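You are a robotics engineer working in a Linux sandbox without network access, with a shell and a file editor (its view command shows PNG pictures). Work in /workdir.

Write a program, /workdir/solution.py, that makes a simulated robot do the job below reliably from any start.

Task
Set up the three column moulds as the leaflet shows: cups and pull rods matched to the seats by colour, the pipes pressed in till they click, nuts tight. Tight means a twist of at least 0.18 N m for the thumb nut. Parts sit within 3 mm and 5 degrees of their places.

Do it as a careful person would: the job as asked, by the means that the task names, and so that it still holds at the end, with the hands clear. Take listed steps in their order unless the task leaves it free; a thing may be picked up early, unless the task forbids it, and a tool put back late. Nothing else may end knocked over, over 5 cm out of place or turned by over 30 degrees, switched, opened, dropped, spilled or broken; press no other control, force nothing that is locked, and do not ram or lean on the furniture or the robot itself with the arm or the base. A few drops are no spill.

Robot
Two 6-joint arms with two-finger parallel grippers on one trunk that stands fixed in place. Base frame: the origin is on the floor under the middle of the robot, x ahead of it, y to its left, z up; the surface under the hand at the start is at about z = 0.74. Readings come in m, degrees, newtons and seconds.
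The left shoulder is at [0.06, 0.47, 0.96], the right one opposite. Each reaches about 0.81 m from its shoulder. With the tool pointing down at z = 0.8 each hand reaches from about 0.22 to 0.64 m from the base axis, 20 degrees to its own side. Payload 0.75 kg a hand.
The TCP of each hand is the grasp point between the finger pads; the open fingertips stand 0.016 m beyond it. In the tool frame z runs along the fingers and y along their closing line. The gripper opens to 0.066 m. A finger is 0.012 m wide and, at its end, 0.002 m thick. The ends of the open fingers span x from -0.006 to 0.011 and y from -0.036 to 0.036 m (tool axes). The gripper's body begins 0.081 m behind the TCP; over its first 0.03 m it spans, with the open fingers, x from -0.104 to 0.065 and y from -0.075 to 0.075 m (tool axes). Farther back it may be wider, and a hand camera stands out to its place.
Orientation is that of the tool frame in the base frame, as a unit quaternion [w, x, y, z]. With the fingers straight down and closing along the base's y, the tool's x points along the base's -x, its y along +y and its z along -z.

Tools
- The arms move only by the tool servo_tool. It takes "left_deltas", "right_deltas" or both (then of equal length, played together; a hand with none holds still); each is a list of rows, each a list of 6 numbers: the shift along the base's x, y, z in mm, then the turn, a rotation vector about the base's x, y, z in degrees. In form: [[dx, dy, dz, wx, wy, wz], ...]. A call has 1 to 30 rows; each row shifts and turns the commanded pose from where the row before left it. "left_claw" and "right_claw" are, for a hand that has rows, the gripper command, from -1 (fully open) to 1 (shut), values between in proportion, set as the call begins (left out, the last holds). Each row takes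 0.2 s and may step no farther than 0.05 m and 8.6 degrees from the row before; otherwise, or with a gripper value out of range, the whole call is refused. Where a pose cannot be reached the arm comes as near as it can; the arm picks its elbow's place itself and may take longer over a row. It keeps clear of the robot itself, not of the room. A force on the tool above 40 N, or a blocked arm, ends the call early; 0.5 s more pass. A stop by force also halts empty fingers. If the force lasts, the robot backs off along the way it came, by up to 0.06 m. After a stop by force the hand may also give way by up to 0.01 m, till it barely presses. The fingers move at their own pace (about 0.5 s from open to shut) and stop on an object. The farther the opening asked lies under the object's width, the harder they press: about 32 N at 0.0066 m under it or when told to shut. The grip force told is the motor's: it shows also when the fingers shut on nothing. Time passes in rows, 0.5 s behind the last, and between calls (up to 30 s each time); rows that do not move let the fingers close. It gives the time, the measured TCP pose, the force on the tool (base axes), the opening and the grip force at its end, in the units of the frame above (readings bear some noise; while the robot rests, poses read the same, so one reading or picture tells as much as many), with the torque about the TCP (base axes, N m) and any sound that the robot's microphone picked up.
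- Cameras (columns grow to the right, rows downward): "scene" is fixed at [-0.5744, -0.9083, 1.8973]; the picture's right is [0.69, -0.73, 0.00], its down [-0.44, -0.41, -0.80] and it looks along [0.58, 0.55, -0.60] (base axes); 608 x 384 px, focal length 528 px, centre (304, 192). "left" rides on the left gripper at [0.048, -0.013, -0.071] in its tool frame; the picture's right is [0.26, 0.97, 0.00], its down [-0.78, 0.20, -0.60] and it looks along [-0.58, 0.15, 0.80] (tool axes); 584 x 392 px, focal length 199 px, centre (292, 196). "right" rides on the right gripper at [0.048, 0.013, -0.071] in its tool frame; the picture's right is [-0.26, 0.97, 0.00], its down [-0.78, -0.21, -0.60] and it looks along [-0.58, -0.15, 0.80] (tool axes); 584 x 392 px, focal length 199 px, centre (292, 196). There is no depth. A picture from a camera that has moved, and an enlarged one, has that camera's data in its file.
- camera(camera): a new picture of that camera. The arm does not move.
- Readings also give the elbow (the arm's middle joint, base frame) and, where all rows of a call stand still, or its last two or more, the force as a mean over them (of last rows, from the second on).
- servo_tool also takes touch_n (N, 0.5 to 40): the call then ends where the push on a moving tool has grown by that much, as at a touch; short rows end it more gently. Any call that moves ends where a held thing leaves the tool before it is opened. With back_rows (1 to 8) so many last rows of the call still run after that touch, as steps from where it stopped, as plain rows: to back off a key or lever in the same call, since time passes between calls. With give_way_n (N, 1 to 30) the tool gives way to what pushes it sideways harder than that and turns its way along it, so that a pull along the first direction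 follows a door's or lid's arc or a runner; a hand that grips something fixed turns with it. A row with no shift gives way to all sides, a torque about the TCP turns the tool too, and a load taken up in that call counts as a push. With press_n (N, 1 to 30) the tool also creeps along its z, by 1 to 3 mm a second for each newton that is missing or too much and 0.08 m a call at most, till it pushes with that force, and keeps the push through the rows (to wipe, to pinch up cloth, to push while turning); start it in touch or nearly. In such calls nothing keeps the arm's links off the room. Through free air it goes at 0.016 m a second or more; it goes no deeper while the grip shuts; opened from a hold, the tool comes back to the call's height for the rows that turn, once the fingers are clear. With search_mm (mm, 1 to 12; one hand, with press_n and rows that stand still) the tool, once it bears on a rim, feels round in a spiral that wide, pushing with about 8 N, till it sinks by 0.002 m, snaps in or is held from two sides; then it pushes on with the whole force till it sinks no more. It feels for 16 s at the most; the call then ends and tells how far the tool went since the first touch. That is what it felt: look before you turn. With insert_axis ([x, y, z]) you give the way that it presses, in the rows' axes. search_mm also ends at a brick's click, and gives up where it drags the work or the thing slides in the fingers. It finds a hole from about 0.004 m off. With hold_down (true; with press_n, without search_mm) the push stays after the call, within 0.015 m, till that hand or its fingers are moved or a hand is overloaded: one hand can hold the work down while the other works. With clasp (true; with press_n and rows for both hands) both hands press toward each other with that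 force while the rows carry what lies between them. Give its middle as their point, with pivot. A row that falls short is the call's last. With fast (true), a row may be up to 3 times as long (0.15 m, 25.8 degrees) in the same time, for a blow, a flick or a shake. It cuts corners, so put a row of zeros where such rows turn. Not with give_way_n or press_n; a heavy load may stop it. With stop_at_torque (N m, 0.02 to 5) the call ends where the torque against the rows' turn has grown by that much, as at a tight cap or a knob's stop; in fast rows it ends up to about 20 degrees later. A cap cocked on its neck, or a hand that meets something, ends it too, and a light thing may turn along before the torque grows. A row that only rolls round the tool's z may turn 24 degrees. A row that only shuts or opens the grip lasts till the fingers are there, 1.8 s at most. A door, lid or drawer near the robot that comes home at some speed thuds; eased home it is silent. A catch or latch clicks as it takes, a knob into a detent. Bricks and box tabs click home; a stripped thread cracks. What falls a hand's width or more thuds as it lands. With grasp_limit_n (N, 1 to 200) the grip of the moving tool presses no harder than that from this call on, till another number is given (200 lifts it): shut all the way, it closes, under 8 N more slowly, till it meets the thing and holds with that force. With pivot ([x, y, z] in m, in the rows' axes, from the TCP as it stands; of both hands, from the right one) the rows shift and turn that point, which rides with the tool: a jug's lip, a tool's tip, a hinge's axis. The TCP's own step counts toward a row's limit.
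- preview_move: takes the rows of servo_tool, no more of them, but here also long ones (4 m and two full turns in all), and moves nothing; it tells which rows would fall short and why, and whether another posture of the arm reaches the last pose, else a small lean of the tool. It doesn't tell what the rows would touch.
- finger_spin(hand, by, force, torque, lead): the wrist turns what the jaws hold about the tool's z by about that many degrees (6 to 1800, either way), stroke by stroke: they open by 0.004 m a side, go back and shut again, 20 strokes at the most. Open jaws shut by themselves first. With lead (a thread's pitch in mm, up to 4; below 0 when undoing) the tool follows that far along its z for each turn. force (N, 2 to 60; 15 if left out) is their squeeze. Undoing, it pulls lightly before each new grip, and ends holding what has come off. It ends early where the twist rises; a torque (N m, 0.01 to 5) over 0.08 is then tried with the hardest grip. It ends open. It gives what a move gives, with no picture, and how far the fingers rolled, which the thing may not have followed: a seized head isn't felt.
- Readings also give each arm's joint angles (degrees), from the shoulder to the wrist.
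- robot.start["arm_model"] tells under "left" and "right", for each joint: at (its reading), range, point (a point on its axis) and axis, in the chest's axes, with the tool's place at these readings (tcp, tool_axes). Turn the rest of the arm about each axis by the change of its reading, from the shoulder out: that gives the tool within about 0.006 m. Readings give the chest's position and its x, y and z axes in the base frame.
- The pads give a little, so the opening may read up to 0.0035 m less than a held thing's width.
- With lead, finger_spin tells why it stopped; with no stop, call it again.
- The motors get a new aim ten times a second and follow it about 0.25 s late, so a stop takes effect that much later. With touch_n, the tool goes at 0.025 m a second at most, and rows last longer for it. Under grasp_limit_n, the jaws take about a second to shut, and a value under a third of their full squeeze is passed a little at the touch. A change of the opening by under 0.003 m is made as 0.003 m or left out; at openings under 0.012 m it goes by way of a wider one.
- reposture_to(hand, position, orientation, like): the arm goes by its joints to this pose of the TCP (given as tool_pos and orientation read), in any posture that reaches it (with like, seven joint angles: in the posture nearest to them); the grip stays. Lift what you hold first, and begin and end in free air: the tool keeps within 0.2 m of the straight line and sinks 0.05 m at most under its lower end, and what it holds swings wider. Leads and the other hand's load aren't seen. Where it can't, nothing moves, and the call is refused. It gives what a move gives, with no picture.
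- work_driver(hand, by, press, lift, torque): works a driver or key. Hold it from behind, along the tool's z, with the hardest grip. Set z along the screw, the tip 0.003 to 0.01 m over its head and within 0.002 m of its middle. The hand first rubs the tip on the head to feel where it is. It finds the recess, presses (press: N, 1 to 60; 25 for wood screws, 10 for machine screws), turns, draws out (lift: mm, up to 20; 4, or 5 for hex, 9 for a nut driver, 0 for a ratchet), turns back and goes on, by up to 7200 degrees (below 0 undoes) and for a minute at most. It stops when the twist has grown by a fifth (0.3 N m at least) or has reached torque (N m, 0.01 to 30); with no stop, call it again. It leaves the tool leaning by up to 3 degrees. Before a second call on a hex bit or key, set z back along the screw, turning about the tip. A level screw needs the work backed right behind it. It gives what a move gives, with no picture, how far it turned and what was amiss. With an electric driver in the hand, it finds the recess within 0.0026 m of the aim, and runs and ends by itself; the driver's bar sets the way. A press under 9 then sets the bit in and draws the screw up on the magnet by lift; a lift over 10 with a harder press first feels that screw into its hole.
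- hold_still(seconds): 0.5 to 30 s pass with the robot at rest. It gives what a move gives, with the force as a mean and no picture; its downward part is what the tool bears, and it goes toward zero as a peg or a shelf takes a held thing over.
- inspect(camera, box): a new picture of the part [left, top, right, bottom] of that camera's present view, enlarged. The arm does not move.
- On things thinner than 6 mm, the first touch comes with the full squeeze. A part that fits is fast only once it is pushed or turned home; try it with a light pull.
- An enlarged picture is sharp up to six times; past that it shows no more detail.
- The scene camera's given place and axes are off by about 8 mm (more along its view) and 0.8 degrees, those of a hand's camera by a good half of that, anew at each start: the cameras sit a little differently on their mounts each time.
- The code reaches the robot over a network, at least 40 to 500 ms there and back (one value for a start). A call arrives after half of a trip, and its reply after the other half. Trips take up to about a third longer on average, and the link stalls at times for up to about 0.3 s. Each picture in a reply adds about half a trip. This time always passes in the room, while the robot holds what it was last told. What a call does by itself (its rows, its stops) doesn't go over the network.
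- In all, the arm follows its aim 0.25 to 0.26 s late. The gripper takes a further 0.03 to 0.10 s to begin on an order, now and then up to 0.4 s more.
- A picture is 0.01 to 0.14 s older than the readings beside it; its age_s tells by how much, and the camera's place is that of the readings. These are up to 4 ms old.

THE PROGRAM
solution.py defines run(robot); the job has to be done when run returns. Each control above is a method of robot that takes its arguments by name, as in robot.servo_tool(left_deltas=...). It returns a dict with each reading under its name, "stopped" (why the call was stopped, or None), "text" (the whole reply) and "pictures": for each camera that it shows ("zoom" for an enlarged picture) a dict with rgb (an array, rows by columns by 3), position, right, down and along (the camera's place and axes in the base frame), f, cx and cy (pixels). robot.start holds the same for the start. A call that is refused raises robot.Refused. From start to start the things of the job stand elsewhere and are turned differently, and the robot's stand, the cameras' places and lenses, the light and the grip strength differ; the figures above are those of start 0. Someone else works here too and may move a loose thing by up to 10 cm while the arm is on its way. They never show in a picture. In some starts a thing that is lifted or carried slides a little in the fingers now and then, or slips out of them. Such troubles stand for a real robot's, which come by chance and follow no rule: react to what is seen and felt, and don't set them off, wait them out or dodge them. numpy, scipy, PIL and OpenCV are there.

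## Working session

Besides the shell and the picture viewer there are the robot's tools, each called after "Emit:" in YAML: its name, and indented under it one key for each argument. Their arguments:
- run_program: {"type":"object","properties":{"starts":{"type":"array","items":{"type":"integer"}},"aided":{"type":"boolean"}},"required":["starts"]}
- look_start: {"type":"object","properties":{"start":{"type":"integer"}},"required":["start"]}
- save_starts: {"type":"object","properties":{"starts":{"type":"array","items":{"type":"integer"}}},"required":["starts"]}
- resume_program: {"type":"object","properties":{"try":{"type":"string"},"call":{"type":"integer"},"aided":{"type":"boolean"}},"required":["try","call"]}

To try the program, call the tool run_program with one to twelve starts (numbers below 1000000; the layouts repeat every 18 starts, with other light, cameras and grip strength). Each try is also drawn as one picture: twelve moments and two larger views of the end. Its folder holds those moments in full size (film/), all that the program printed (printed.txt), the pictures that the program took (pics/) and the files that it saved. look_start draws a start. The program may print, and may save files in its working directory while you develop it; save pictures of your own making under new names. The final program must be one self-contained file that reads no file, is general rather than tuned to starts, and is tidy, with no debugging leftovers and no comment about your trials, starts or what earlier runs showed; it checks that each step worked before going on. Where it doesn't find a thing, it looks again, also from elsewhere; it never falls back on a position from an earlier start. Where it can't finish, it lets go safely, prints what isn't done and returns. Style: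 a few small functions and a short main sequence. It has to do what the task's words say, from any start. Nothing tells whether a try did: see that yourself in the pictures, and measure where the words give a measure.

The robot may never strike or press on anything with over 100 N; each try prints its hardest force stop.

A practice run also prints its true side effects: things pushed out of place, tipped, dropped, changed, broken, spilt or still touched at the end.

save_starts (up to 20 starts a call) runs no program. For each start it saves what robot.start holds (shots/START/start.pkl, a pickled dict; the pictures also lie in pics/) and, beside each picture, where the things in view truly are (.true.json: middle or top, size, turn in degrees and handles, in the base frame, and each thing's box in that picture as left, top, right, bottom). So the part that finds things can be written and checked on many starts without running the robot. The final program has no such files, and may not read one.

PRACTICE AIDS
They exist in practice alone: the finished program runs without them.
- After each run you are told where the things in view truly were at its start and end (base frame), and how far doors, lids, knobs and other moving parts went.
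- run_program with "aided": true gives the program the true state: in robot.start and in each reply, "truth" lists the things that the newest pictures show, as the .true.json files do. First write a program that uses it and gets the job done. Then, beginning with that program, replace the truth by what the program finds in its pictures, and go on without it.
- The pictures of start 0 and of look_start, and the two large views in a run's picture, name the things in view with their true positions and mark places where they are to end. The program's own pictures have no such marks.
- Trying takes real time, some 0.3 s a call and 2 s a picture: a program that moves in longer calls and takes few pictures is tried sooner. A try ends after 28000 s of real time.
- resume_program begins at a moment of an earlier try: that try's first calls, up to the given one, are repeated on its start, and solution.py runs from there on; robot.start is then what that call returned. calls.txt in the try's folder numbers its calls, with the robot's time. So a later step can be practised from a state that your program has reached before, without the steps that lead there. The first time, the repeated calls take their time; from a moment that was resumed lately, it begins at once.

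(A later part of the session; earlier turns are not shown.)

```bash
cd /workdir; cat src/f_job.py
```

```text
# ---------------------------------------------------------------- looking

def note(*words): pass  # dev
UNITS = np.r_[[MM] * 3, [DEG] * 3]  # dev


def guesses(view, part, anyhow):
    """For each way and level on which a part may rest: how far to trust it, the resting pose and likely poses."""
    base = view.things[0]
    levels = [TABLE if part is base else TRAY]
    if part.upset and part.kind not in ("base", "brace"):
        levels += [TABLE + BOARD_TOP * MM] + [brace.points()[:, Z].max() for brace in view.things[1:2] if brace.place]
    mask = view.showing([BACKGROUND, WOOD] if part.upset else [BACKGROUND])
    for level in levels:
        for rest, yaws in part.rests()[:3 if anyhow else 1]:
            rest, likely = shift(z=level) @ rest, []
            for score, T in scan(view, mask, part, rest, yaws):
                supported = level == levels[0] or base.solids[0].distance(apply(inv(base.pose()), [[*T[:2, 3], TABLE]])) < .01
                distinct = all(abs(T - other)[:3, 3].max() > .015 or abs(T - other).max() > .5 for other in likely)
                if score > .12 and supported and distinct and len(likely) < (16 if part.kind in ("base", "nut") else 6):
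                    likely.append(T)
            yield (1 if tilt(rest) < 1 and part.kind != "brace" else .85) * (1 if level == levels[0] else .9), rest, likely


def spot(view, part, anyhow, least):
    """Looks all over a view for a part whose place is not known, and takes it in if it is there."""
    others = [thing.middle() for thing in view.things if isinstance(thing, Part) and thing.known and not thing.parent]
    best, last = (least, None, None), part.pose()
    for trust, rest, likely in guesses(view, part, anyhow):
        for T in likely:
            for _ in range(3 if best[0] < .65 * trust or T is likely[0] else 0):
                fit = Fit([view], part, part.lay(T))
                merit = fit.quality and trust * fit.merit() * fit.coverage()
                if merit < .25 or any(norm(apply(fit.pose(), [0, 0, part.height / 2]) - c) < .022 for c in others):
                    break
                best = max(best, (merit, T, fit), key=lambda option: option[0])
                way = fit.pose() @ inv(rest)
                T = shift(*apply(way, [0, 0, rest[Z, 3]])[:2]) @ turn(Z, heading(way)) @ rest
        if best[0] > .6 and not part.upset:
            break
    merit, T, fit = best
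    part.lay(T if fit else last)
    if fit:
        fit.accept()
        part.known = True
        note("found", part.name, merit, part.middle() / MM, tilt(part.pose()) / DEG)


def stations(jitter):
    """Places to look at the table from: the side, the tool's pose and the corners of what it shows."""
    for x, z, depth, ys in ((.31, 1.14, .39, (-.07, -.31, .1, .27)), (.3, 1.02, .24, (-.04, -.22, -.4, .06, .22, .38)),
                            (.43, 1.02, .24, (-.1, -.25, -.42, .1, .25, .4))):
        for y in ys + RNG.uniform(-jitter, jitter, len(ys)):
            corners = box((x - .045 - jitter, x - .045 + depth), (y - .17, y + .17), [TRAY]) + [(x + depth - .1, y, .9)]
            yield "left" if y > 0 else "right", shift(x, y, z) @ turn(Y, np.pi - 16 * DEG), np.array(corners)


class Bench:
    """The two arms and the parts, and the ways to see and to handle them."""

    def __init__(self, robot):
        self.arms = [Arm(robot, side) for side in SHOULDERS]
        self.base, self.brace = Part("base", "wood"), Part("brace", "wood")
        self.cups, self.rods = ({colour: Part(kind, colour) for colour in SEAT_X} for kind in ("cup", "rod"))
        self.pipes, self.collars, self.nuts = ([Part(kind, colour) for _ in range(n)] for kind, colour, n in
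                                               (("pipe", "white", 3), ("collar", "black", 3), ("nut", "black", 2)))
        self.parts = [self.base, self.brace, *self.cups.values(), *self.collars, *self.pipes, *self.rods.values(), *self.nuts]
        self.sites, self.away = [], set(self.arms)
        for arm in self.arms:
            self.look([arm])

    def other(self, arm):
        return self.arms[arm is self.arms[0]]

    def look(self, arms, first=(), points=None, others=0):
        """Takes a picture from each of these hands. Fits the base, these parts and so many others near them."""
        things = self.parts + [arm.fingers for arm in self.arms]
        views = [View(arm.photograph(points), arm.camera, things) for arm in arms]
        for arm, view in zip(arms, views):
            if not arm.held:
                track([view], arm.fingers)
        fits = {part: track(views, part, LEEWAYS) for part in (self.base, *first) if part.known}
        centre = first[0].middle() if first else arms[0].tool.pose()[:3, 3]
        near = sorted((part for part in self.parts if part.known), key=lambda part: norm(part.middle() - centre))
        return views, fits | {part: track(views, part) for part in near[:others] if part not in fits}

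    def watch(self, arm, part, rim):
        """Looks closely from both hands at a part and at what stands round the point `rim`. Gives the part's fit."""
        placed = [thing for thing in self.parts if thing.place and thing is not part]
        guides = sorted(placed, key=lambda thing: norm(thing.points() - rim, axis=1).min())[:3]
        for guide in guides:
            guide.loosen(guide.give)
        self.base.stir(.3)
        points = np.r_[part.points(), rim + box((-.04, .04), (-.04, .04), (-.03, 0))]
        fits = self.look([arm, self.other(arm)], [*guides, part], points)[1]
        fit = fits.pop(part)
        if sum(each.count for each in fits.values()) > 100 and max(each.quality for each in fits.values()) < SEEN:
            self.base.lose()
        return fit

    def search(self, effort=0):
        """Looks from one station after another until every part is known, first where it or its like was seen."""
        tour, fresh = list(stations(.03 * (effort > 1))), not self.base.known and not self.base.upset
        for count in range(len(tour)):
            lost = [part for part in self.parts if not part.known]
            if not lost:
                return
            hints = [part.middle() for part in lost[:1] + self.parts if part.kind == lost[0].kind and part.middle()[Z] > TABLE]
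            if hints and (count >= 4 or not fresh):
                tour.sort(key=lambda station: norm(station[2].mean(0) - hints[0]))
            side, T, corners = tour.pop(0)
            arm = self.arms[side == "right"]
            self.travel(arm, T, FULL_OPENING)
            (view,), missed = self.look([arm], points=corners, others=len(self.parts))[0], set()
            for part in lost:
                if not missed & {part.name, "base"}:
                    spot(view, part, count >= 4 or not fresh, FOUND - .02 * max(0, effort - 1))
                    missed |= set() if part.known else {part.name}

    # ------------------------------------------------------------ moving

    def park(self, arm):
        """Puts a hand where it is out of the way and sees the base from the side."""
        side = np.sign(SHOULDERS[arm.side][Y])
        x, y = np.clip(self.base.middle()[:2], (.47, -.12), (.56, .12))
        T = shift(x - .21, y + .27 * side, 1.04) @ turn(Z, -50 * DEG * side) @ turn(Y, np.pi - 46 * DEG)
        arm.follow(self.way(arm, T), FULL_OPENING, gently=False)
        self.away.discard(arm)
        if self.base.known:
            self.look([arm], others=5)

    def way(self, arm, T):
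        balls = hand_balls(FULL_OPENING)
        if arm.held:
            cloud = apply(inv(arm.tool.pose()), arm.held.points())
            balls = np.r_[balls, np.c_[cloud, np.zeros(len(cloud))]]
        return Room(self.parts + [self.other(arm).fingers], arm.held).path(arm, arm.joints(T), balls)

    def travel(self, arm, T, opening=None):
        """Moves a hand through free air, after parking the other one."""
        if self.other(arm) in self.away:
            self.park(self.other(arm))
        self.away.add(arm)
        arm.follow(self.way(arm, T), opening, gently=False)

    # ------------------------------------------------------------ taking

    def approach(self, arm, part, aim):
        """Brings the open fingers round a part, to the tool pose `aim()`."""
        def above(z):
            return shift(z=part.points()[:, Z].max() - apply(aim(), PAD)[Z] + z) @ aim()

        self.travel(arm, above(.037), part.gape())
        for again in (True, False):
            part.loosen(part.give)
            fits = self.look([arm], [part], others=7)[1]
            gone = [thing for thing, fit in fits.items() if not thing.place and
                    (fit.merit() < .4 if thing is part else fit.count > 60 and fit.quality < .15)]
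            for thing in gone:
                thing.lose()
            if gone:
                raise Trouble(f"the {gone[0].name} is not where it was")
            if again:
                arm.slide(above(.017))
        arm.settle(above(.017), PAD, 1.5 * MM, 6 * MM, 6 * MM)
        arm.slide(shift(z=2 * MM) @ aim())
        arm.settle(aim(), PAD, 1.2 * MM, 1.5 * MM, 2 * MM)

    def pick(self, arm, part, grip):
        self.approach(arm, part, lambda: part.pose() @ grip)
        if part.goal.distance(part) > .04:
            part.home = part.pose()
            if tilt(part.home) < 4 * DEG and part.home[Z, 3] < TRAY + 5 * MM and part.kind in ("cup", "pipe", "collar"):
                self.sites.append(part.home[:3, 3])
        arm.grip(0)
        if abs(arm.opening - part.width + MM) > 4 * MM:
            part.lose()
            raise Trouble(f"the fingers did not get the {part.name}")
        arm.held, arm.heard = part, ""
        part.hang(arm.tool, inv(grip), about(grip @ pose(PAD), spread((1, .2, 1), (.8, 2, .8))), 1.5)
        self.lift(arm)
        note("in hand", part.name, arm.opening / MM, arm.reply[arm.side + "_gripper_force"])

    @staticmethod
    def lift(arm):
        """Lifts the held part off the table, or out of the place that it was going to."""
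        part = arm.held
        out = part.goal.over + .01 - part.goal.height(part) if part.goal.distance(part) < .04 else 0
        arm.rise(max(.035, out), gently=False)

    def stops(self, part, lying):
        """Free poses on the table in which to set a part down, upright or lying."""
        room, rest, cloud = Room(self.parts, part), part.rests()[lying][0], np.r_[part.cloud, part.cloud * (.4, .4, 1)]
        sites = [np.r_[apply(part.home if part.parent else part.pose(), [0, 0, part.height / 2])[:2], TRAY]] * lying
        poses = []
        for site in sites + sorted(self.sites, key=lambda site: abs(site[Y])):
            for T in [pose(site) @ turn(Z, yaw * DEG) @ rest for yaw in range(0, 360 if lying else 1, 30)]:
                free = all(solid.distance(apply(back @ T, cloud)).min() > 6 * MM for solid, back, _ in room.solids)
                if free and all(abs(T - other).max() > .04 for other in poses):
                    poses.append(T)
        return poses[:30 if lying else 4]

    def route(self, part, place, fussy):
        """The cheapest way of a part to its place: the cost, the arm, the end and the grip to take it by,
        and the pose in which to set it down on the way, if it has to be taken anew."""
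        room, ends = Room(self.parts, part), [np.eye(4)] + [part.flip()] * int(part.kind == "pipe" and tilt(part.pose()) > 1)
        grips = [(arm, lean, grip) for arm in self.arms for lean, grip in part.grips()]

        def costs(T, opening=part.gape(), rise=.04):
            return np.array([room.best_spin(arm, T, part.spins(), grip, opening, rise)[0] for arm, _, grip in grips])

        first, stops, tables = np.array([costs(part.pose() @ end) for end in ends]), [None], []
        last = costs(place.pose(), part.width + 6 * MM, place.over + .02) + part.tried + [
            fussy * (lean / (30 * DEG)) ** 2 + 20 * abs(apply(grip, PAD)[X]) for _, lean, grip in grips]
        onward = [last]
        for lying, bearable in ((False, 7), (True, 22)) if part is not self.brace else ():
            if (first[:, None] + onward).min() > bearable:
                stops += self.stops(part, lying)
                tables += [costs(T) for T in stops[len(tables) + 1:]]
                for _ in range(2):
                    onward = [last] + [table + 5 + (table + onward).min() for table in tables]
        totals = first[:, None] + onward
        end, stop, index = np.unravel_index(totals.argmin(), totals.shape)
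        return totals.min(), part, index, ends[end], stops[stop]

    def fetch(self, place, fussy):
        """Takes the handiest part for a place in a grip in which it can be put in. Gives the arm."""
        for _ in range(5):
            parts = [part for part in place.parts if part.known and not part.place]
            routes = [self.route(part, place, fussy) for part in [part for part in parts if part.goal is place] or parts]
            if not routes:
                raise Trouble(f"no {place.parts[0].name} is in sight")
            cost, part, index, end, stop = min(routes, key=lambda route: route[0])
            if cost == np.inf:
                raise Trouble(f"no arm can bring the {part.name} to its place")
            arm, (_, grip) = self.arms[index // len(part.grips())], part.grips()[index % len(part.grips())]
            note("fetch", part.name, cost, (arm.side, round(_ / DEG)), "" if stop is None else "relay %s %.0f" % (stop[:3, 3] / MM, tilt(stop) / DEG))
            if end[Z, 3]:
                part.hang(None, part.pose() @ end, part.give, 2)
            part.goal, spin = place, Room(self.parts, part).best_spin(arm, part.pose(), part.spins(), grip, part.gape(), .04)[1]
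            self.pick(arm, part, turn(Z, spin) @ grip)
            if stop is None:
                part.tried[index] += 2
                return arm
            self.set_down(arm, [stop])
        raise Trouble(f"the {part.name} does not come to lie well")

    # ------------------------------------------------------------ putting

    def bring(self, arm, places):
        """Carries the held part over the first of these places at which it can be put well. Gives that place."""
        part, options = arm.held, []
        room, grip = Room(self.parts, part), inv(part.pose()) @ arm.tool.pose()
        for place in places:
            cost, place.spin = room.best_spin(arm, place.pose(), part.spins(), grip, part.width + 6 * MM, place.over + .015)
            options.append((max(cost, 8), place))
        cost, place = min(options, key=lambda option: option[0])
        if cost == np.inf:
            raise Trouble(f"the {part.name} cannot be put down in this grip")
        place.aside = np.zeros(2)
        self.travel(arm, place.aim(arm, place.over + .025))
        part.stir(1)
        return place

    def sight(self, arm, place, z):
        """Measures where the held part is against the rim at this height over its place."""
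        for _ in range(2):
            if not arm.holding():
                raise Trouble(f"the {arm.held.name} has left the fingers")
            fit = self.watch(arm, arm.held, place.pose()[:3, 3] + [0, 0, z])
            if not self.base.known:
                raise Trouble("the base is not where it was")
            if fit.quality > FOUND:
                return
            arm.held.stir(4)
        raise Trouble(f"the {arm.held.name} cannot be made out in the fingers")

    def hover(self, arm, place, z, T=np.eye(4)):
        """Holds the part a little over the height z, and measures it there."""
        if place.height(arm.held) < z - 6 * MM:
            arm.rise(z - place.height(arm.held), 4 * MM, touching=True)
        arm.slide(place.aim(arm, z + 2 * MM, T))
        arm.held.stir(.4)
        self.sight(arm, place, z)

    @staticmethod
    def line_up(arm, place, z, T=np.eye(4)):
        """Brings the held part's foot over its place, to half a millimetre."""
        arm.settle(place.aim(arm, z, T), apply(inv(arm.tool.pose()), arm.held.pose()[:3, 3]), .5 * MM, 2 * MM, 4 * MM)
        note("lined up", arm.held.name, to_twist(inv(shift(z=z) @ place.pose() @ T) @ arm.held.pose()) / UNITS, place.aside / MM)

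    @staticmethod
    def lower(arm, place, z):
        """Moves the held part's foot straight to this height over its place. Tells how high it stays."""
        way = place.pose()[:3, 3] + [*place.aside, z] - arm.held.pose()[:3, 3]
        arm.slide(pose(way) @ arm.tool.pose(), 4 * MM, touching=True)
        note("lowered", arm.held.name, z * 1000, (arm.held.pose() - place.pose())[:3, 3] / MM)
        return place.height(arm.held)

    def enter(self, arm, place):
        """Gets the held part past the rim and down to its place, as told by the arm's giving way and by sight.
        If it keeps meeting the rim, it is tried nearer and farther, since depth is what a camera judges worst."""
        bottom = place.slack - 4 * MM
        depths = [z for z in (place.entry - 8 * MM, place.entry - 16 * MM) if z > bottom + 2 * MM]
        depths += [place.slack + 5 * MM] * int(place.entry > place.slack + .03) + [bottom]
        sight = (place.pose() - self.other(arm).camera.pose())[:2, 3]
        for offset in (0, 0, 0, 1.2, -1.2, 0, 2.4, -2.4):
            place.aside = offset * MM * sight / norm(sight)
            self.hover(arm, place, place.entry + 4.5 * MM)
            self.line_up(arm, place, place.entry + 4.5 * MM)
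            if all(self.lower(arm, place, z) < min(place.entry - 2 * MM, max(z, place.slack) + 8 * MM) for z in depths):
                arm.held.stir(1)
                self.sight(arm, place, place.entry)
                note("down", arm.held.name, to_twist(inv(place.pose()) @ arm.held.pose()) / UNITS)
                if place.holds(arm.held, 10 * MM) or "snap" in arm.heard:
                    return
        raise Trouble(f"the {arm.held.name} does not go in")

    def release(self, arm, place):
        """Lets go, lifts the hand clear and checks the part."""
        part, arm.held = arm.held, None
        part.clicked = "snap" in arm.heard
        part.lose()
        arm.grip(part.gape())
        arm.rise(part.points()[:, Z].max() - apply(arm.tool.pose(), PAD)[Z] + .03)
        self.confirm(arm, part, place)
        if not (part.place if place.on else part.known):
            raise Trouble(f"the {part.name} does not stand at its place")

    def confirm(self, arm, part, place):
        """Looks whether a part that has left the hand is at this place, askew on it, or gone."""
        last, parent, yaw = part.pose(), place.on and place.on.part, heading(inv(place.pose()) @ part.pose())
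        part.hang(parent, place.nominal @ shift(z=place.slack) @ turn(Z, yaw), spread(1, 1), 1.5)
        quality = self.watch(arm, part, place.pose()[:3, 3] + [0, 0, place.entry]).quality
        note("released", part.name, quality, to_twist(inv(place.pose()) @ part.pose()) / UNITS)
        if parent and quality > .4 and place.holds(part, 4 * MM):
            x, y, z = apply(inv(place.pose()), part.middle())
            yaw = heading(inv(place.pose()) @ part.pose())
            T = shift(*np.clip((x, y), -place.play, place.play), np.clip(z - part.height / 2, 0, place.slack * 1.2))
            T = T @ turn(Z, round(yaw / np.pi) * np.pi if part is self.brace else yaw)
            part.hang(parent, place.nominal @ T, spread((place.play / MM / 10,) * 2 + (.05,), .03), 4)
            part.place, place.part = place, part
        elif quality > FOUND and place.height(part) > -5 * MM:
            part.hang(None, part.pose(), spread(1, .7), 1)
        else:
            part.hang(None, last, part.give, 0)
            part.lose()
        part.upset = not part.known

    def set_down(self, arm, poses):
        place = self.bring(arm, [Place(None, T) for T in poses])
        self.watch(arm, arm.held, place.pose()[:3, 3])
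        arm.slide(place.aim(arm, 6 * MM))
        self.lower(arm, place, -3 * MM)
        self.release(arm, place)

    def empty(self, arm):
        """Frees a hand. What it holds stays at its place if it is there, else it is put back."""
        part = arm.held
        if not arm.holding():
            if part:
                part.lose()
            arm.held = None
            arm.grip(min(FULL_OPENING, arm.opening + 18 * MM))
            if arm.tool.pose()[Z, 3] < TABLE + .22:
                arm.rise(.05)
        elif part.goal.holds(part, 4 * MM):
            self.release(arm, part.goal)
        else:
            self.lift(arm)
            self.set_down(arm, [part.home] + ([] if part is self.brace else self.stops(part, False) + self.stops(part, True)))

    def recover(self, effort):
        """Frees the hands and looks for what is lost, first at its place if it was lost close to it."""
        for arm in list(self.away):
            self.empty(arm)
        for part in self.parts:
            if self.base.known and not part.known and part.goal and part.goal.distance(part) < .04:
                self.confirm(self.arms[0], part, part.goal)
        self.search(effort)
```

```bash
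cd /workdir; cat src/g_job.py src/y_dev.py src/y_scen.py; cat lg vw
```

```text
# ---------------------------------------------------------------- the job

def take_to(bench, place, fussy=1):
    """Fetches a part for a place and holds it over there. `fussy` is how much a leaning hand is disliked."""
    arm = bench.fetch(place, fussy)
    bench.bring(arm, [place])
    bench.sight(arm, place, place.over)
    return arm


def put_in(bench, place):
    if not place.part:
        arm = take_to(bench, place)
        if place.over > place.entry:
            bench.line_up(arm, place, place.over + 5 * MM)
        bench.enter(arm, place)
        bench.release(arm, place)


def press(arm, point):
    """Presses straight down with this point of the tool, harder and harder, till something snaps."""
    start = apply(arm.tool.pose(), point)
    q = arm.q
    for force in (6, 10, 14, 17, 20, 23, 26, 30):
        way = apply(arm.tool.pose(), point) - start
        if "snap" in arm.heard or way[Z] < -6 * MM:
            break
        q = q + arm.joints(shift(*-.7 * way[:2]) @ arm.tool.pose()) - arm.q
        arm.push(q, point, force)
        note("pressed", force, (apply(arm.tool.pose(), point) - start) / MM, arm.heard)
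    arm.push(arm.q, point, 0)


def press_rim(bench, pipe):
    """Presses a pipe home with the shut fingertips set across its rim."""
    room, tip = Room(bench.parts, pipe), np.array([3.5, 0, 16]) * MM
    options = [(*room.best_spin(arm, pipe.pose(), pipe.spins(), touch, 0, .04), lean, arm, touch)
               for lean in np.arange(0, 50, 10) * DEG for arm in bench.arms
               for touch in [shift(20.7 * MM, 0, pipe.height) @ turn(Y, np.pi - lean) @ pose(-tip)]]
    _, spin, _, arm, touch = min(options, key=lambda option: option[0] + 8 * option[2] ** 2)
    if spin is not None:
        bench.travel(arm, pipe.pose() @ turn(Z, spin) @ shift(z=.03) @ touch, 0)
        bench.watch(arm, pipe, apply(pipe.pose(), [0, 0, pipe.height]))
        arm.settle(pipe.pose() @ turn(Z, spin) @ shift(z=6 * MM) @ touch, tip, .7 * MM, 2 * MM, 3 * MM)
        arm.heard = ""
        arm.slide(pipe.pose() @ turn(Z, spin) @ shift(z=-4 * MM) @ touch, 3 * MM, touching=True)
        press(arm, tip)
        pipe.clicked = "snap" in arm.heard
        arm.rise(.04)


def put_pipe(bench, place):
    if not place.part:
        arm = take_to(bench, place, fussy=2)
        bench.enter(arm, place)
        press(arm, apply(inv(arm.tool.pose()) @ arm.held.pose(), [0, 0, arm.held.grip_heights[0]]))
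        place.on.part.loosen(spread((1, 1, 0), 0))
        bench.release(arm, place)
    for _ in range(3):
        if not place.part.clicked:
            press_rim(bench, place.part)


def fit_to_pipes(pipes, place):
    """The brace's shift and turn from its place that suit the tops of the pipes as they stand."""
    tops = [apply(inv(place.pose()) @ pipe.pose(), [0, 0, pipe.height]) for pipe in pipes]
    x, y, _ = np.array(sorted(tops, key=lambda top: top[X])).T
    seats = np.array(list(SEAT_X.values())) * MM
    note("tops", np.c_[x - seats, y].ravel() / MM)
    return shift(((x - seats).min() + (x - seats).max()) / 2, y.mean()) @ turn(Z, (y[2] - y[0]) / np.ptp(seats))


def put_brace(bench, place):
    """The near edges of the holes go down past the pipes' rims first and draw the pipes into line."""
    if place.part:
        return
    arm, near = take_to(bench, place), -np.sign(place.pose()[X, Y])
    fit = fit_to_pipes(bench.pipes, place)

    def rolled(aside, up, deg):
        return place.over + up * MM, fit @ shift(0, near * aside * MM) @ turn(X, -near * deg * DEG)

    for _ in range(7):
        bench.hover(arm, place, *rolled(2.5, 8, 8))
        fit = fit_to_pipes(bench.pipes, place)
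        bench.line_up(arm, place, *rolled(2.5, 8, 8))
        for way in ((2.5, -2, 8), (-1, -5, 8), (0, -9, 0), (0, -12, 0)):
            arm.slide(place.aim(arm, *rolled(*way)), 2 * MM, touching=True)
            note("rolling", way, place.height(arm.held) / MM - place.over / MM)
        for pipe in bench.pipes:
            pipe.parent.loosen(spread((1, 1, 0), .2))
        if place.height(arm.held) < place.over - 5 * MM:
            bench.enter(arm, place)
            return bench.release(arm, place)
    raise Trouble("the brace does not go over the pipes")


def plan_strokes(bench, nut, place):
    """The arm, the grip, the last spin and the length of the best strokes for turning a nut."""
    room, spins, options = Room(bench.parts, nut), np.arange(24) * 15 * DEG, []
    for arm in bench.arms:
        for lean, grip in nut.grips():
            if 0 <= lean < 50 * DEG:
                costs = np.array([room.best_spin(arm, place.pose(), [spin], grip, nut.gape(), .02)[0] for spin in spins])
                options += [(np.roll(costs, -i)[:n + 1].max() + 4 * (lean / (30 * DEG)) ** 2 - 1.3 * np.log2(n),
                             arm, grip, spins[i], spins[n]) for i in range(24) for n in (3, 6, 9, 12)]
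    cost, *plan = min(options, key=lambda option: option[0])
    note("strokes", cost, plan[0].side, tilt(plan[1] @ turn(Y, np.pi)) / DEG, plan[3] / DEG)
    if cost == np.inf:
        raise Trouble("no arm can turn the nut")
    return plan


def tighten(bench, nut, place):
    """Runs a nut down stroke by stroke, and feels for its seat in small steps over the last part of the way."""
    arm, grip, last, length = plan_strokes(bench, nut, place)
    twists, steps, unseen = [], round(length / (7.5 * DEG)), 0

    def at(spin, sink=0):
        return place.pose() @ shift(z=place.height(nut) - sink) @ turn(Z, spin) @ grip

    def start():
        most = last + length + 6 * DEG
        return most - (most - heading(inv(place.pose()) @ nut.pose())) % (45 * DEG)

    def measure():
        nut.loosen(spread((.2, .2, .5), (.2, .2, 6)))
        bench.base.stir(.7)
        fit = bench.watch(arm, nut, nut.middle())
        note("nut at", to_twist(inv(place.pose()) @ nut.pose()) / UNITS)
        if fit.quality < SEEN:
            nut.place = place.part = None
            nut.lose()
            raise Trouble("a nut is not on its stud")

    nut.loosen(spread((0, 0, .3), (0, 0, 8)))
    bench.approach(arm, nut, lambda: at(start()))
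    for stroke in range(round(16 * 2 * np.pi / length)):
        arm.settle(at(start()), PAD, 1.5 * MM, 2 * MM, 3 * MM)
        spins = np.linspace(start(), last, steps + 1)[1:]
        sinks = (start() - spins) / (2 * np.pi) * PITCH * MM
        free = int((place.height(nut) - sinks > NEAR_SEAT).sum())
        for k, some in enumerate(filter(len, [spins[:free], *spins[free:, None]])):
            arm.follow([arm.joints(at(spin, MM)) for spin in some], 0, wait=3 * (k == 0), gently=False, touching=True)
            twists.append(arm.twist())
            note("turned", stroke, k, place.height(nut) / MM, twists[-1], arm.opening / MM, to_twist(inv(at(some[-1])) @ arm.tool.pose()) / UNITS)
            if len(some) == 1 and np.median(twists + [-.1, 0]) - twists[-1] > TIGHT:
                nut.fix = nut.fix @ turn(Z, some[-1] - start())
                arm.push(arm.q, PAD, 0)
                arm.grip(nut.gape())
                arm.rise(.04)
                measure()
                note("tight at", place.height(nut) / MM)
                if place.height(nut) > 1.5 * MM:
                    raise Trouble("a nut sticks above its seat")
                return
        nut.fix = nut.fix @ turn(Z, last - start()) @ shift(z=-sinks[-1] * (place.height(nut) > 0))
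        arm.follow([arm.joints(at(spin)) for spin in np.linspace(last, start(), steps + 1)[1:]], nut.gape(), wait=3)
        unseen += length
        if unseen > 260 * DEG:
            unseen = 0
            measure()
    raise Trouble("a nut does not tighten")


NEAR_SEAT, TIGHT = 1.15 * MM, .32


def put_nut(bench, place):
    put_in(bench, place)
    tighten(bench, place.part, place)


def leaflet(bench):
    """The leaflet's steps in their order, each with the place that it fills."""
    def seat(x, z):
        return shift(x * MM, ROW_Y * MM, z * MM)

    def far_first(parts):
        """The seats' colours, from the farthest from these parts to the nearest."""
        y = np.mean([part.middle()[Y] for part in parts])
        return sorted(SEAT_X, key=lambda colour: -abs(cups[colour].pose()[Y, 3] - y))

    base = Place(None, np.eye(4))
    base.part, pipe_top = bench.base, SEAT_FLOOR + PIPE_STOP + PIPE_LENGTH
    cups = {colour: Place(base, seat(x, SEAT_FLOOR), [bench.cups[colour]], RING_TOP - SEAT_FLOOR) for colour, x in SEAT_X.items()}
    pipes = {colour: Place(cups[colour], shift(z=PIPE_STOP * MM), bench.pipes, CUP_HEIGHT - PIPE_STOP, slack=1.5, play=1)
             for colour in far_first(bench.pipes)}
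    brace = Place(base, seat(0, SHOULDER), [bench.brace], STUD_TOP - SHOULDER, over=pipe_top - SHOULDER, play=.3)
    nuts = [Place(base, seat(x, SHOULDER + BRACE_THICK), bench.nuts, STUD_TOP - SHOULDER - BRACE_THICK, slack=6, play=.3)
            for x in POST_X]
    rods = [Place(pipes[colour], np.eye(4), [bench.rods[colour]], PIPE_LENGTH) for colour in far_first(bench.rods.values())]
    collars = [Place(pipes[colour], shift(z=(PIPE_LENGTH - SPIGOT) * MM), bench.collars, SPIGOT,
                     over=ROD_LENGTH - PIPE_LENGTH + SPIGOT) for colour in far_first(bench.collars)]
    stages = ((put_in, cups.values()), (put_pipe, pipes.values()), (put_brace, [brace]), (put_nut, nuts),
              (put_in, rods), (put_in, collars))
    return [(step, place) for step, places in stages for place in places]


def find_parts(bench, _):
    bench.search()
    if not bench.base.known:
        raise Trouble("the base is not in sight")


def insist(bench, step, place):
    """Does a step and tells whether it worked. After trouble it frees the hands, looks for what is lost and goes again."""
    for effort in range(9):
        try:
            if effort:
                bench.recover(effort)
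            step(bench, place)
            return True
        except (Trouble, bench.arms[0].robot.Refused, np.linalg.LinAlgError) as trouble:
            print("Trouble:", trouble)
    return False


def withdraw(bench, _):
    for arm in list(bench.away):
        if arm.held:
            bench.empty(arm)
        bench.park(arm)


def report(bench, finished):
    """Looks the stand over from both sides and prints what is not done."""
    fits = bench.look(bench.arms, points=np.r_[bench.base.points(), bench.base.points() + [0, 0, .1]], others=len(bench.parts))[1]
    missing = [part.name for part in bench.parts[1:] if not part.place or fits[part].count > 40 and fits[part].quality < .2]
    unheard = sum(not pipe.clicked for pipe in bench.pipes if pipe.place)
    if missing:
        print("Not in place:", ", ".join(missing))
    if unheard:
        print("Pipes that were not heard to click:", unheard)
    print("The three moulds are set up." if finished and not missing and not unheard else "The job is not finished.")


def run(robot):
    bench = Bench(robot)
    finished = insist(bench, find_parts, None) and all(insist(bench, step, place) for step, place in leaflet(bench))
    insist(bench, withdraw, None)
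    report(bench, finished)
# ---- development only
import pickle, time, os, sys, builtins, traceback
np.set_printoptions(suppress=True, linewidth=200, precision=1)
LOG = SPY = None
def note(*words):
    global LOG
    LOG = LOG or open('log.txt', 'w')
    builtins.print(*[round(float(w), 2) if isinstance(w, float) else w for w in words], file=LOG, flush=True)
    if words[0] in ('released', 'lined up', 'down', 'in hand') and SPY and SPY.truth:
        held = [a.held for a in SPY.bench.arms if a.held] or [sys._getframe(1).f_locals['part']]
        tell(held[0])
    if words[0] in ('nut at', 'tight at') and SPY.truth: tell(sys._getframe(1).f_locals['nut'], SPY.bench.base)
def print(*words):
    note('!!', *words); builtins.print(*words)
class Spy:
    def __init__(s, robot):
        s.r, s.start, s.Refused, s.n, s.truth = robot, robot.start, robot.Refused, 0, robot.start.get('truth')
        s.f = open('calls.pkl', 'wb'); s.bench = None; s.t = 0
    def __getattr__(s, name):
        def call(**k):
            r = getattr(s.r, name)(**k); s.n += 1; s.truth = r.get('truth', s.truth); s.t = r.get('t', s.t)
            side = k.get('hand') or ('left' if 'left_deltas' in k else 'right')
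            arm = s.bench and s.bench.arms[side == 'right']
            pickle.dump(dict(n=s.n, name=name, k=k, r={a: b for a, b in r.items() if a not in ('pictures',)}, cmd=arm and arm.command, side=side), s.f); s.f.flush()
            if name not in ('camera', 'inspect'):
                extra = {a: b for a, b in r.items() if not a.startswith(('left_', 'right_', 'chest')) and b and a not in ('t', 'text', 'pictures', 'truth') and 'joints allow' not in a}
                opts = {a: (len(b) if a.endswith('deltas') else round(b, 2) if isinstance(b, float) else b) for a, b in k.items()}
                note('   #%d t%.0f' % (s.n, r['t']), name if name != 'servo_tool' else '', opts, np.array(r[side + '_tool_pos']) * 1000, 'miss', '[%s]' % ' '.join('%.2f' % v for v in (inverse(side, read_pose(r, side)) - arm.goal) / DEG) if arm and hasattr(arm, 'goal') else '', 'F', r.get(side + '_mean force', r[side + '_force']), 'o', '%.1f' % (r[side + '_opening'] * 1000), extra or '')
            return r
        return call
def true_pose(t):
    return pose(t['centre']) @ turn(Z, t['yaw'] * DEG) @ turn(X, np.pi / 2 * (t['tilt'] > 80)) @ shift(z=-t['size'][2] / 2)
def truth_of(part):
    L = [t for t in SPY.truth or [] if part.kind in t['name'].split()[-1] and (part.colour not in SEAT_X or part.colour in t['name'])]
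    return min(L, key=lambda t: norm(t['centre'] - part.middle())) if L else None
def tell(*parts):
    for p in parts:
        t = truth_of(p); tb = truth_of(SPY.bench.base)
        rel = (np.array(t['centre']) - tb['centre'] - p.middle() + SPY.bench.base.middle()) * 1000 if t and tb else ''
        note('     ~', p.name, 'tilt %.1f' % (tilt(p.pose()) / DEG), *(('true', np.array(t['centre']) * 1000, t['yaw'], t['tilt'], 'err', rel) if t else ()))
_follow = Arm.follow
def follow(self, path, *a, **k):
    if len(path): self.goal = path[-1]
    return _follow(self, path, *a, **k)
Arm.follow = follow
_look = Bench.look
def look(self, arms, *a, **k):
    SPY.bench = self
    views, fits = _look(self, arms, *a, **k)
    F = [f for f in fits.values() if f.quality]
    note('   look #%d' % SPY.n, *[arm.side for arm in arms], ' '.join('%s:%.2f/%s(%.1f)' % (f.thing.kind[:3], f.quality, '+'.join(str(o.count) for o in f.outlines), norm(f.change[:3]) / MM) for f in F))
    for i, view in enumerate(views):
        im, n = np.ascontiguousarray(view.rgb.astype(np.uint8)[..., ::-1]), SPY.n + i + 1 - len(views)
        for f in F:
            for o in f.outlines:
                for u in o.pixels if o.view is view else []: cv2.circle(im, tuple(int(x * 16) for x in u), 8, (255, 0, 255) if f.quality > .35 else (0, 255, 255), -1, cv2.LINE_AA, 4)
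        cv2.putText(im, '%d' % n, (5, 385), 0, .6, (0, 255, 255), 2); cv2.imwrite('v%04d.jpg' % n, im)
    return views, fits
Bench.look = look
_insist = insist
def insist(bench, step, *a):
    note('== %s %s call %d t %.0f cpu %.0f' % (step.__name__, a[0] and a[0].parts[0].name, SPY.n, SPY.t, time.process_time()))
    return _insist(bench, step, *a)
_run = run
def run(robot):
    global SPY
    SPY = Spy(robot)
    pickle.dump({**robot.start, 'pictures': {k: {a: b for a, b in p.items() if a != 'rgb'} for k, p in robot.start['pictures'].items()}}, open('start.pkl', 'wb'))
    try: _run(SPY)
    except Exception: print(traceback.format_exc()[-900:])
    import resource; note('== end call %d t %.0f cpu %.0f mem %.0f' % (SPY.n, SPY.t, time.process_time(), resource.getrusage(0).ru_maxrss / 1000))
# ---- development only: rehearsals of the recovery steps
START = int(os.getcwd().split('start')[-1]) if 'start' in os.getcwd() else -1
DROPS = {14: ['cup', 'collar'], 10: ['rod'], 12: ['nut', 'brace']}.get(START, [])
SKIP = [1] * (START == 7)
_travel = Bench.travel
def travel(self, arm, T, opening=None):
    if arm.held and arm.held.kind in DROPS and norm((T - arm.tool.pose())[:2, 3]) > .05 and sys._getframe(2).f_code.co_name == 'take_to':
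        DROPS.remove(arm.held.kind); note('!! rehearsed drop', arm.held.name)
        _travel(self, arm, shift(*(T - arm.tool.pose())[:3, 3] * (.4, .4, .6)) @ arm.tool.pose())
        arm.grip(FULL_OPENING); arm.grip(0)
    return _travel(self, arm, T, opening)
Bench.travel = travel
_press = press
def press(arm, point):
    if SKIP: SKIP.pop(); note('!! press left out'); return
    return _press(arm, point)
#!/bin/bash
grep -vE '^(t:|left_|right_|chest)' runs/$1/log.txt | sed -E "s/\{'left_deltas': /L/;s/\{'right_deltas': /R/;s/'(left|right)_claw'/c/;s/ miss \[[^]]*\]/${MISS:+&}/;s/  +/ /g;s/\[ /[/g" | cut -c1-${W:-200}
#!/usr/bin/env python3
import sys,cv2,numpy as np,glob
run=sys.argv[1]; ims=[]
for n in sys.argv[2:]:
    p=f'runs/{run}/v{int(n):04d}.jpg' if n.isdigit() else glob.glob(f'runs/{run}/{n}')[0]
    ims.append(cv2.resize(cv2.imread(p),(584,392)))
c=2 if len(ims) in (2,4) else min(3,len(ims))
while len(ims)%c: ims.append(ims[0]*0)
cv2.imwrite('tmp/a.png',np.vstack([np.hstack(ims[i:i+c]) for i in range(0,len(ims),c)]))
```

```bash
cd /workdir; cat tmp/st.py | head -40; ls runs/023_start1 | head; W=220 MISS=1 ./lg 023_start1 | awk '/== put_in yellow rod/{f=1} f' | head -90
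```

```text
import sys,re,glob
for d in sorted(glob.glob(f'/workdir/runs/{sys.argv[1]}_start*'),key=lambda s:int(s.split('start')[1])):
    out=[];cur=None
    for l in open(d+'/log.txt'):
        if l.startswith('== put'):
            w=l.split();cur=[w[2][0]+w[3][:3] if w[3]!='call' else w[2][:3],''];out.append(cur)
        elif cur is None: continue
        elif l.startswith('fetch'):
            m=re.search(r"\('(\w)\w+', (-?\d+)\)",l);cur[1]+=' '+m[1]+m[2]+('R' if 'relay' in l else '')+':'
        elif l.startswith('lined up'): cur[1]+='.'
        elif l.startswith('down'): cur[1]+='d'
        elif l.startswith('!!'): cur[1]+='!'
    print(d.split('start')[1],' |'.join(a+b for a,b in out))
calls.pkl
calls.txt
film
film.png
log.txt
pics
printed.txt
solution.py
start.pkl
v0001.jpg
== put_in yellow rod call 827 t 1687 cpu 145
fetch yellow rod 2.16 ('right', -36) 
 #828 t1695 R25, c: 0.0} [362.4 -425.7 976.6] miss [-0.12 0.50 -2.02 -0.26 1.94 0.11] F [0.9, 0.3, 2.7] o 32.6 
 look #829 right rod:0.54/72(0.5) rod:0.67/102(0.2)
 #830 t1698 R11} [358.4 -425.6 948.9] miss [-0.04 0.05 0.10 -0.04 -0.10 0.19] F [0.9, 0.8, 2.3] o 32.6 
 look #831 right rod:0.52/60(0.9) rod:0.66/104(0.1)
 #832 t1702 R11} [358. -425. 926.1] miss [0.02 -0.32 0.28 -0.04 -0.21 -0.17] F [0.9, 0.1, 2.7] o 32.6 
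 #833 t1704 R7} [358.3 -424.9 922.4] miss [0.03 0.03 0.19 -0.06 -0.22 -0.28] F [-1.3, -0.1, 2.0] o 32.6 
 #834 t1705 R3, c: 1.0} [358.3 -424.8 922.2] miss [-0.03 0.13 0.13 0.06 -0.15 -0.24] F [-1.97, -0.75, 2.6] o 14.4 
 #835 t1707 R5} [355.7 -424.4 954.8] miss [0.03 0.12 0.57 0.18 -0.07 0.17] F [-0.9, -1.1, -4.0] o 14.4 
in hand yellow rod 14.4 32.3
 ~ yellow rod tilt 0.9 true [345. -425. 866.] 90.0 1 err [-2.3 1.8 1. ]
 #836 t1714 R30} [389.5 -295.6 1328. ] miss [-4.20 -15.34 -32.36 -6.52 47.75 5.47] F [-0.3, -1.1, -2.7] o 14.4 
 #837 t1717 R12} [514.6 -118.4 1082.9] miss [0.13 0.66 -1.55 0.57 1.05 -1.00] F [1.1, 0.8, 4.1] o 14.4 
 look #839 right left bas:0.74/67+74(0.8) pip:0.73/77(0.0) bra:0.65/15+244(0.1) pip:0.83/81(0.1) rod:0.57/67+157(1.2)
 #840 t1721 R11} [516.7 -124.6 1059. ] miss [-0.29 0.11 0.18 0.09 0.04 -0.01] F [8.8, 9.2, 2.5] o 14.4 
 look #842 right left bas:0.71/70+50(0.2) pip:0.69/25+62(0.2) bra:0.68/261(0.0) pip:0.78/19+88(0.2) rod:0.51/48+166(0.1)
 #843 t1724 R7} [516.4 -124.9 1059.2] miss [0.01 -0.42 0.68 -0.47 -0.14 0.26] F [0.4, 0.2, -1.1] o 14.4 
 #844 t1727 R8} [516.5 -123.9 1060.2] miss [-0.22 -0.09 0.04 0.11 0.01 0.42] F [1.2, 0.1, -1.5] o 14.4 
 #845 t1728 R6} [516.4 -123.8 1060.5] miss [0.02 0.00 -0.06 -0.15 0.07 0.00] F [1.1, 0.4, -2.8] o 14.4 
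 #846 t1730 R3} [516.4 -123.7 1060.7] miss [0.01 0.02 -0.06 -0.12 0.06 -0.00] F [0.5, 0.9, -1.7] o 14.4 
 #847 t1731 R4} [516. -123.2 1060.8] miss [0.04 -0.04 0.04 -0.03 -0.06 0.03] F [1.4, -0.1, -1.9] o 14.4 
lined up yellow rod [-0.1 0.2 1.2 -0.3 0.6 -150.5] [0. -0.]
 ~ yellow rod tilt 1.0 true [520. -114. 982.] -85.0 1 err [1.6 0.8 -0.2]
 #848 t1734 R10} [516.8 -122.1 1055.4] miss [0.06 -0.37 -0.61 -0.01 -0.12 0.14] F [7.3, 6.5, 7.3] o 14.4 
lowered yellow rod 112.0 [3.1 3.8 120.6]
 #849 t1736 R9} [514. -122. 1056.4] miss [0.05 -0.02 0.85 0.16 -0.41 0.73] F [-7.7, -6.3, -4.5] o 14.4 
 look #851 right left bas:0.72/70+52(0.2) pip:0.63/62(0.1) bra:0.68/265(0.0) pip:0.81/23+89(0.2) rod:0.52/60+163(0.2)
 #852 t1740 R10} [515.4 -122. 1059.8] miss [0.01 0.17 -0.41 0.07 0.49 0.13] F [-1.3, -1.2, -2.9] o 14.4 
 #853 t1742 R4} [515.5 -122.4 1060.4] miss [-0.04 -0.11 0.09 0.06 0.00 -0.14] F [0.2, 0.5, -1.8] o 14.4 
 #854 t1743 R4} [515.4 -121.5 1061.7] miss [0.10 -0.06 -0.05 -0.10 -0.05 0.10] F [-1.4, -0.3, -1.3] o 14.4 
 #855 t1745 R5} [515.9 -121.1 1062.2] miss [-0.02 0.05 -0.12 0.12 -0.19 -0.03] F [0.3, 1.9, -0.9] o 14.4 
 #856 t1747 R5} [515.6 -121.3 1062.2] miss [-0.00 0.01 -0.07 0.11 -0.07 -0.28] F [-1.3, -0.9, -2.4] o 14.4 
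 #857 t1748 R4} [515.5 -121.3 1062.4] miss [-0.03 -0.06 0.06 0.16 -0.20 -0.05] F [2.7, 2.0, -0.7] o 14.4 
 #858 t1750 R4} [515.4 -121.3 1062.7] miss [0.05 0.03 -0.11 -0.04 0.01 0.05] F [-0.8, -1.8, -3.3] o 14.4 
lined up yellow rod [-0.1 0.9 3.2 0.1 0.1 -149.9] [0. -0.]
 ~ yellow rod tilt 0.5 true [520. -112. 984.] -84.0 0 err [1.8 1.6 -0.2]
 #859 t1752 R10} [516.4 -120.7 1055.6] miss [0.03 -0.37 -0.62 0.02 -0.24 -0.53] F [6.8, 6.6, 6.5] o 14.4 
lowered yellow rod 112.0 [4.2 3.2 120.9]
 #860 t1755 R9} [515.8 -123.3 1056. ] miss [-0.12 0.06 0.85 -0.08 -0.57 -0.18] F [-7.0, -5.9, -3.4] o 14.4 
 look #862 right left bas:0.73/69+51(0.1) pip:0.74/24+62(0.1) bra:0.68/264(0.1) pip:0.81/25+89(0.3) rod:0.59/60+163(1.7)
 #863 t1759 R10} [516.3 -121.8 1061.6] miss [0.05 0.07 -0.50 -0.25 0.25 0.10] F [5.9, 4.2, 0.7] o 14.4 
 #864 t1760 R5} [516. -122. 1061.6] miss [0.03 0.02 -0.09 -0.18 0.01 -0.00] F [3.8, 1.2, -1.2] o 14.4 
 #865 t1762 R4} [515.4 -122.7 1061.5] miss [0.02 -0.07 0.08 -0.21 0.10 0.14] F [-0.7, -0.7, -1.8] o 14.4 
 #866 t1763 R4} [515.4 -122.6 1061.9] miss [0.01 0.02 -0.11 -0.14 0.20 -0.01] F [-0.8, -0.7, -2.9] o 14.4 
 #867 t1765 R4} [514.9 -122.9 1062.3] miss [0.01 -0.13 0.12 -0.14 0.11 0.01] F [0.1, 0.0, -1.9] o 14.4 
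 #868 t1766 R5} [514.9 -122.8 1062.6] miss [0.01 0.02 -0.09 -0.11 0.25 -0.01] F [1.0, 1.1, 0.3] o 14.4 
 #869 t1768 R4} [515.3 -119.5 1063.3] miss [-0.01 0.06 -0.06 0.56 -0.56 -0.11] F [5.5, 5.3, 1.7] o 14.4 
lined up yellow rod [-1.6 4.4 4.4 0.1 1. -150. ] [0. -0.]
 ~ yellow rod tilt 1.1 true [520. -110. 984.] -84.0 1 err [1.7 0.9 -1.4]
 #870 t1771 R11} [514.6 -121.5 1055.6] miss [0.07 -0.47 -0.67 0.56 -0.09 -0.53] F [5.3, 4.6, 5.4] o 14.4 
lowered yellow rod 112.0 [1.5 5.6 121.6]
 #871 t1773 R9} [515.4 -123.1 1057.3] miss [-0.04 -0.18 0.94 0.20 -0.74 0.28] F [-7.2, -6.6, -4.2] o 14.4 
 look #873 right left bas:0.70/68+53(0.4) pip:0.74/17+61(0.1) bra:0.69/262(0.1) pip:0.81/18+88(0.1) rod:0.52/59+163(0.6)
 #874 t1776 R4} [515.4 -123.1 1056.6] miss [0.04 0.09 -0.25 0.17 0.76 -0.18] F [-3.1, -1.5, -1.3] o 14.6 
 #875 t1779 R10} [517.6 -122.3 1059.5] miss [-0.05 0.21 -0.35 0.12 -0.02 -0.08] F [5.1, 6.0, 0.7] o 14.6 
 #876 t1781 R5} [517.7 -122.5 1059.8] miss [-0.03 -0.01 -0.04 0.01 -0.21 -0.04] F [4.0, 3.3, -0.9] o 14.6 
 #877 t1782 R5} [516.9 -123.7 1059.8] miss [0.01 0.05 -0.24 -0.10 0.47 -0.05] F [0.9, 1.2, -1.7] o 14.6 
 #878 t1784 R5} [516.9 -123.7 1060.3] miss [0.00 0.00 -0.10 -0.09 0.27 -0.03] F [0.3, 0.6, -1.8] o 14.6 
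 #879 t1786 R5} [516.9 -123.7 1060.9] miss [0.02 -0.08 0.06 -0.20 0.08 0.04] F [-0.1, 1.3, -2.9] o 14.6 
 #880 t1787 R5} [517. -123.6 1061.4] miss [-0.04 -0.01 -0.08 -0.00 0.14 -0.08] F [0.2, 0.8, -0.8] o 14.6 
lined up yellow rod [1.5 -1.3 2.1 -0.2 -0.2 -150.1] [0.8 -0.9]
 ~ yellow rod tilt 0.7 true [521. -115. 982.] -84.0 0 err [1.6 1.1 -1.1]
 #881 t1790 R11} [519.3 -121.6 1055.7] miss [-0.02 -0.25 -0.84 -0.16 -0.19 -0.05] F [7.4, 5.9, 7.4] o 14.6 
lowered yellow rod 112.0 [6.2 2.4 121.2]
 #882 t1792 R9} [514.6 -120.9 1058.8] miss [0.04 -0.10 0.64 -0.04 -0.62 0.33] F [-5.1, -4.6, -4.2] o 14.6 
 look #884 right left bas:0.71/69+50(0.3) pip:0.65/10+60(0.1) bra:0.68/262(0.1) pip:0.77/16+88(0.1) rod:0.54/61+163(1.1)
 #885 t1796 R6} [514.7 -120.5 1059.3] miss [-0.00 -0.31 0.44 0.02 -0.51 -0.02] F [-4.2, -4.4, -4.0] o 14.6 
 #886 t1797 R2} [514.7 -120.4 1059.5] miss [0.01 0.02 -0.06 0.02 -0.12 -0.00] F [-3.7, -4.6, -3.1] o 14.6 
 #887 t1799 R5} [514.4 -121.4 1061.7] miss [0.00 -0.01 -0.48 -0.07 0.54 0.01] F [-3.8, -4.2, -1.9] o 14.6 
 #888 t1800 R5} [514.4 -121.3 1061.8] miss [0.01 0.02 -0.04 -0.08 0.07 0.00] F [-2.3, -1.0, -0.8] o 14.6 
 #889 t1802 R3} [514.4 -121.2 1061.8] miss [0.01 0.02 -0.02 -0.07 0.04 0.01] F [-1.6, -2.2, 0.3] o 14.6 
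lined up yellow rod [-0.8 0.2 2.3 0.4 -0.2 -150.3] [-0.8 0.9]
 ~ yellow rod tilt 0.3 true [518. -112. 983.] -84.0 0 err [0.7 1.6 -0.3]
 #890 t1804 R10} [515.5 -118.1 1056.1] miss [0.14 -0.10 -1.21 0.03 0.21 -0.01] F [4.7, 3.2, 5.2] o 14.6 
lowered yellow rod 112.0 [2.7 6. 121.4]
 #891 t1807 R9} [515.3 -120.9 1057.8] miss [0.17 0.13 0.50 -0.20 -0.55 0.42] F [-2.5, -2.0, -1.5] o 14.6 
 look #893 right left bas:0.70/68+53(0.1) pip:0.65/15+60(0.1) bra:0.68/262(0.0) pip:0.80/17+88(0.1) rod:0.55/62+162(0.3)
 #894 t1810 R7} [515.5 -121.9 1058.8] miss [-0.10 -0.31 0.25 0.24 0.05 -0.26] F [-6.6, -4.9, -3.5] o 14.6 
 #895 t1812 R5} [515.9 -121.6 1059.2] miss [-0.05 0.07 -0.19 0.16 0.21 -0.10] F [-8.5, -6.7, -3.8] o 14.6 
 #896 t1813 R2} [516.1 -121.6 1059.3] miss [-0.02 0.04 -0.08 0.06 0.11 -0.03] F [-7.8, -6.0, -4.9] o 14.6 
lined up yellow rod [-0.3 -0.3 -0.4 -0.3 -0.3 -150. ] [0. -0.]
 ~ yellow rod tilt 0.8 true [520. -113. 980.] -84.0 1 err [1.7 1.3 -0.6]
 #897 t1816 R10} [519.2 -118.7 1055.7] miss [0.04 0.00 -1.16 -0.02 -0.19 -0.27] F [2.6, 3.1, 6.7] o 14.6 
lowered yellow rod 112.0 [5.7 5. 120.9]
 #898 t1818 R9} [517.7 -122.2 1058.4] miss [0.05 0.32 0.08 0.08 -0.37 -0.05] F [2.6, 2.4, -2.2] o 14.6 
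 look #900 right left bas:0.72/69+50(0.3) pip:0.71/25+61(0.1) bra:0.67/11+261(0.0) pip:0.81/13+88(0.1) rod:0.52/59+170(1.1)
 #901 t1822 R8} [517.9 -124.1 1060.9] miss [-0.08 0.21 -0.71 0.16 0.70 -0.37] F [2.96, 2.37, -1.45] o 14.6 
 #902 t1824 R5} [517.7 -124.1 1061.3] miss [0.02 -0.03 -0.03 -0.10 0.15 0.00] F [2.1, 0.4, -1.8] o 14.6 
 #903 t1825 R4} [517.7 -124.2 1061.6] miss [-0.03 0.05 -0.18 0.02 0.31 -0.10] F [1.0, 0.6, -2.0] o 14.6 
```

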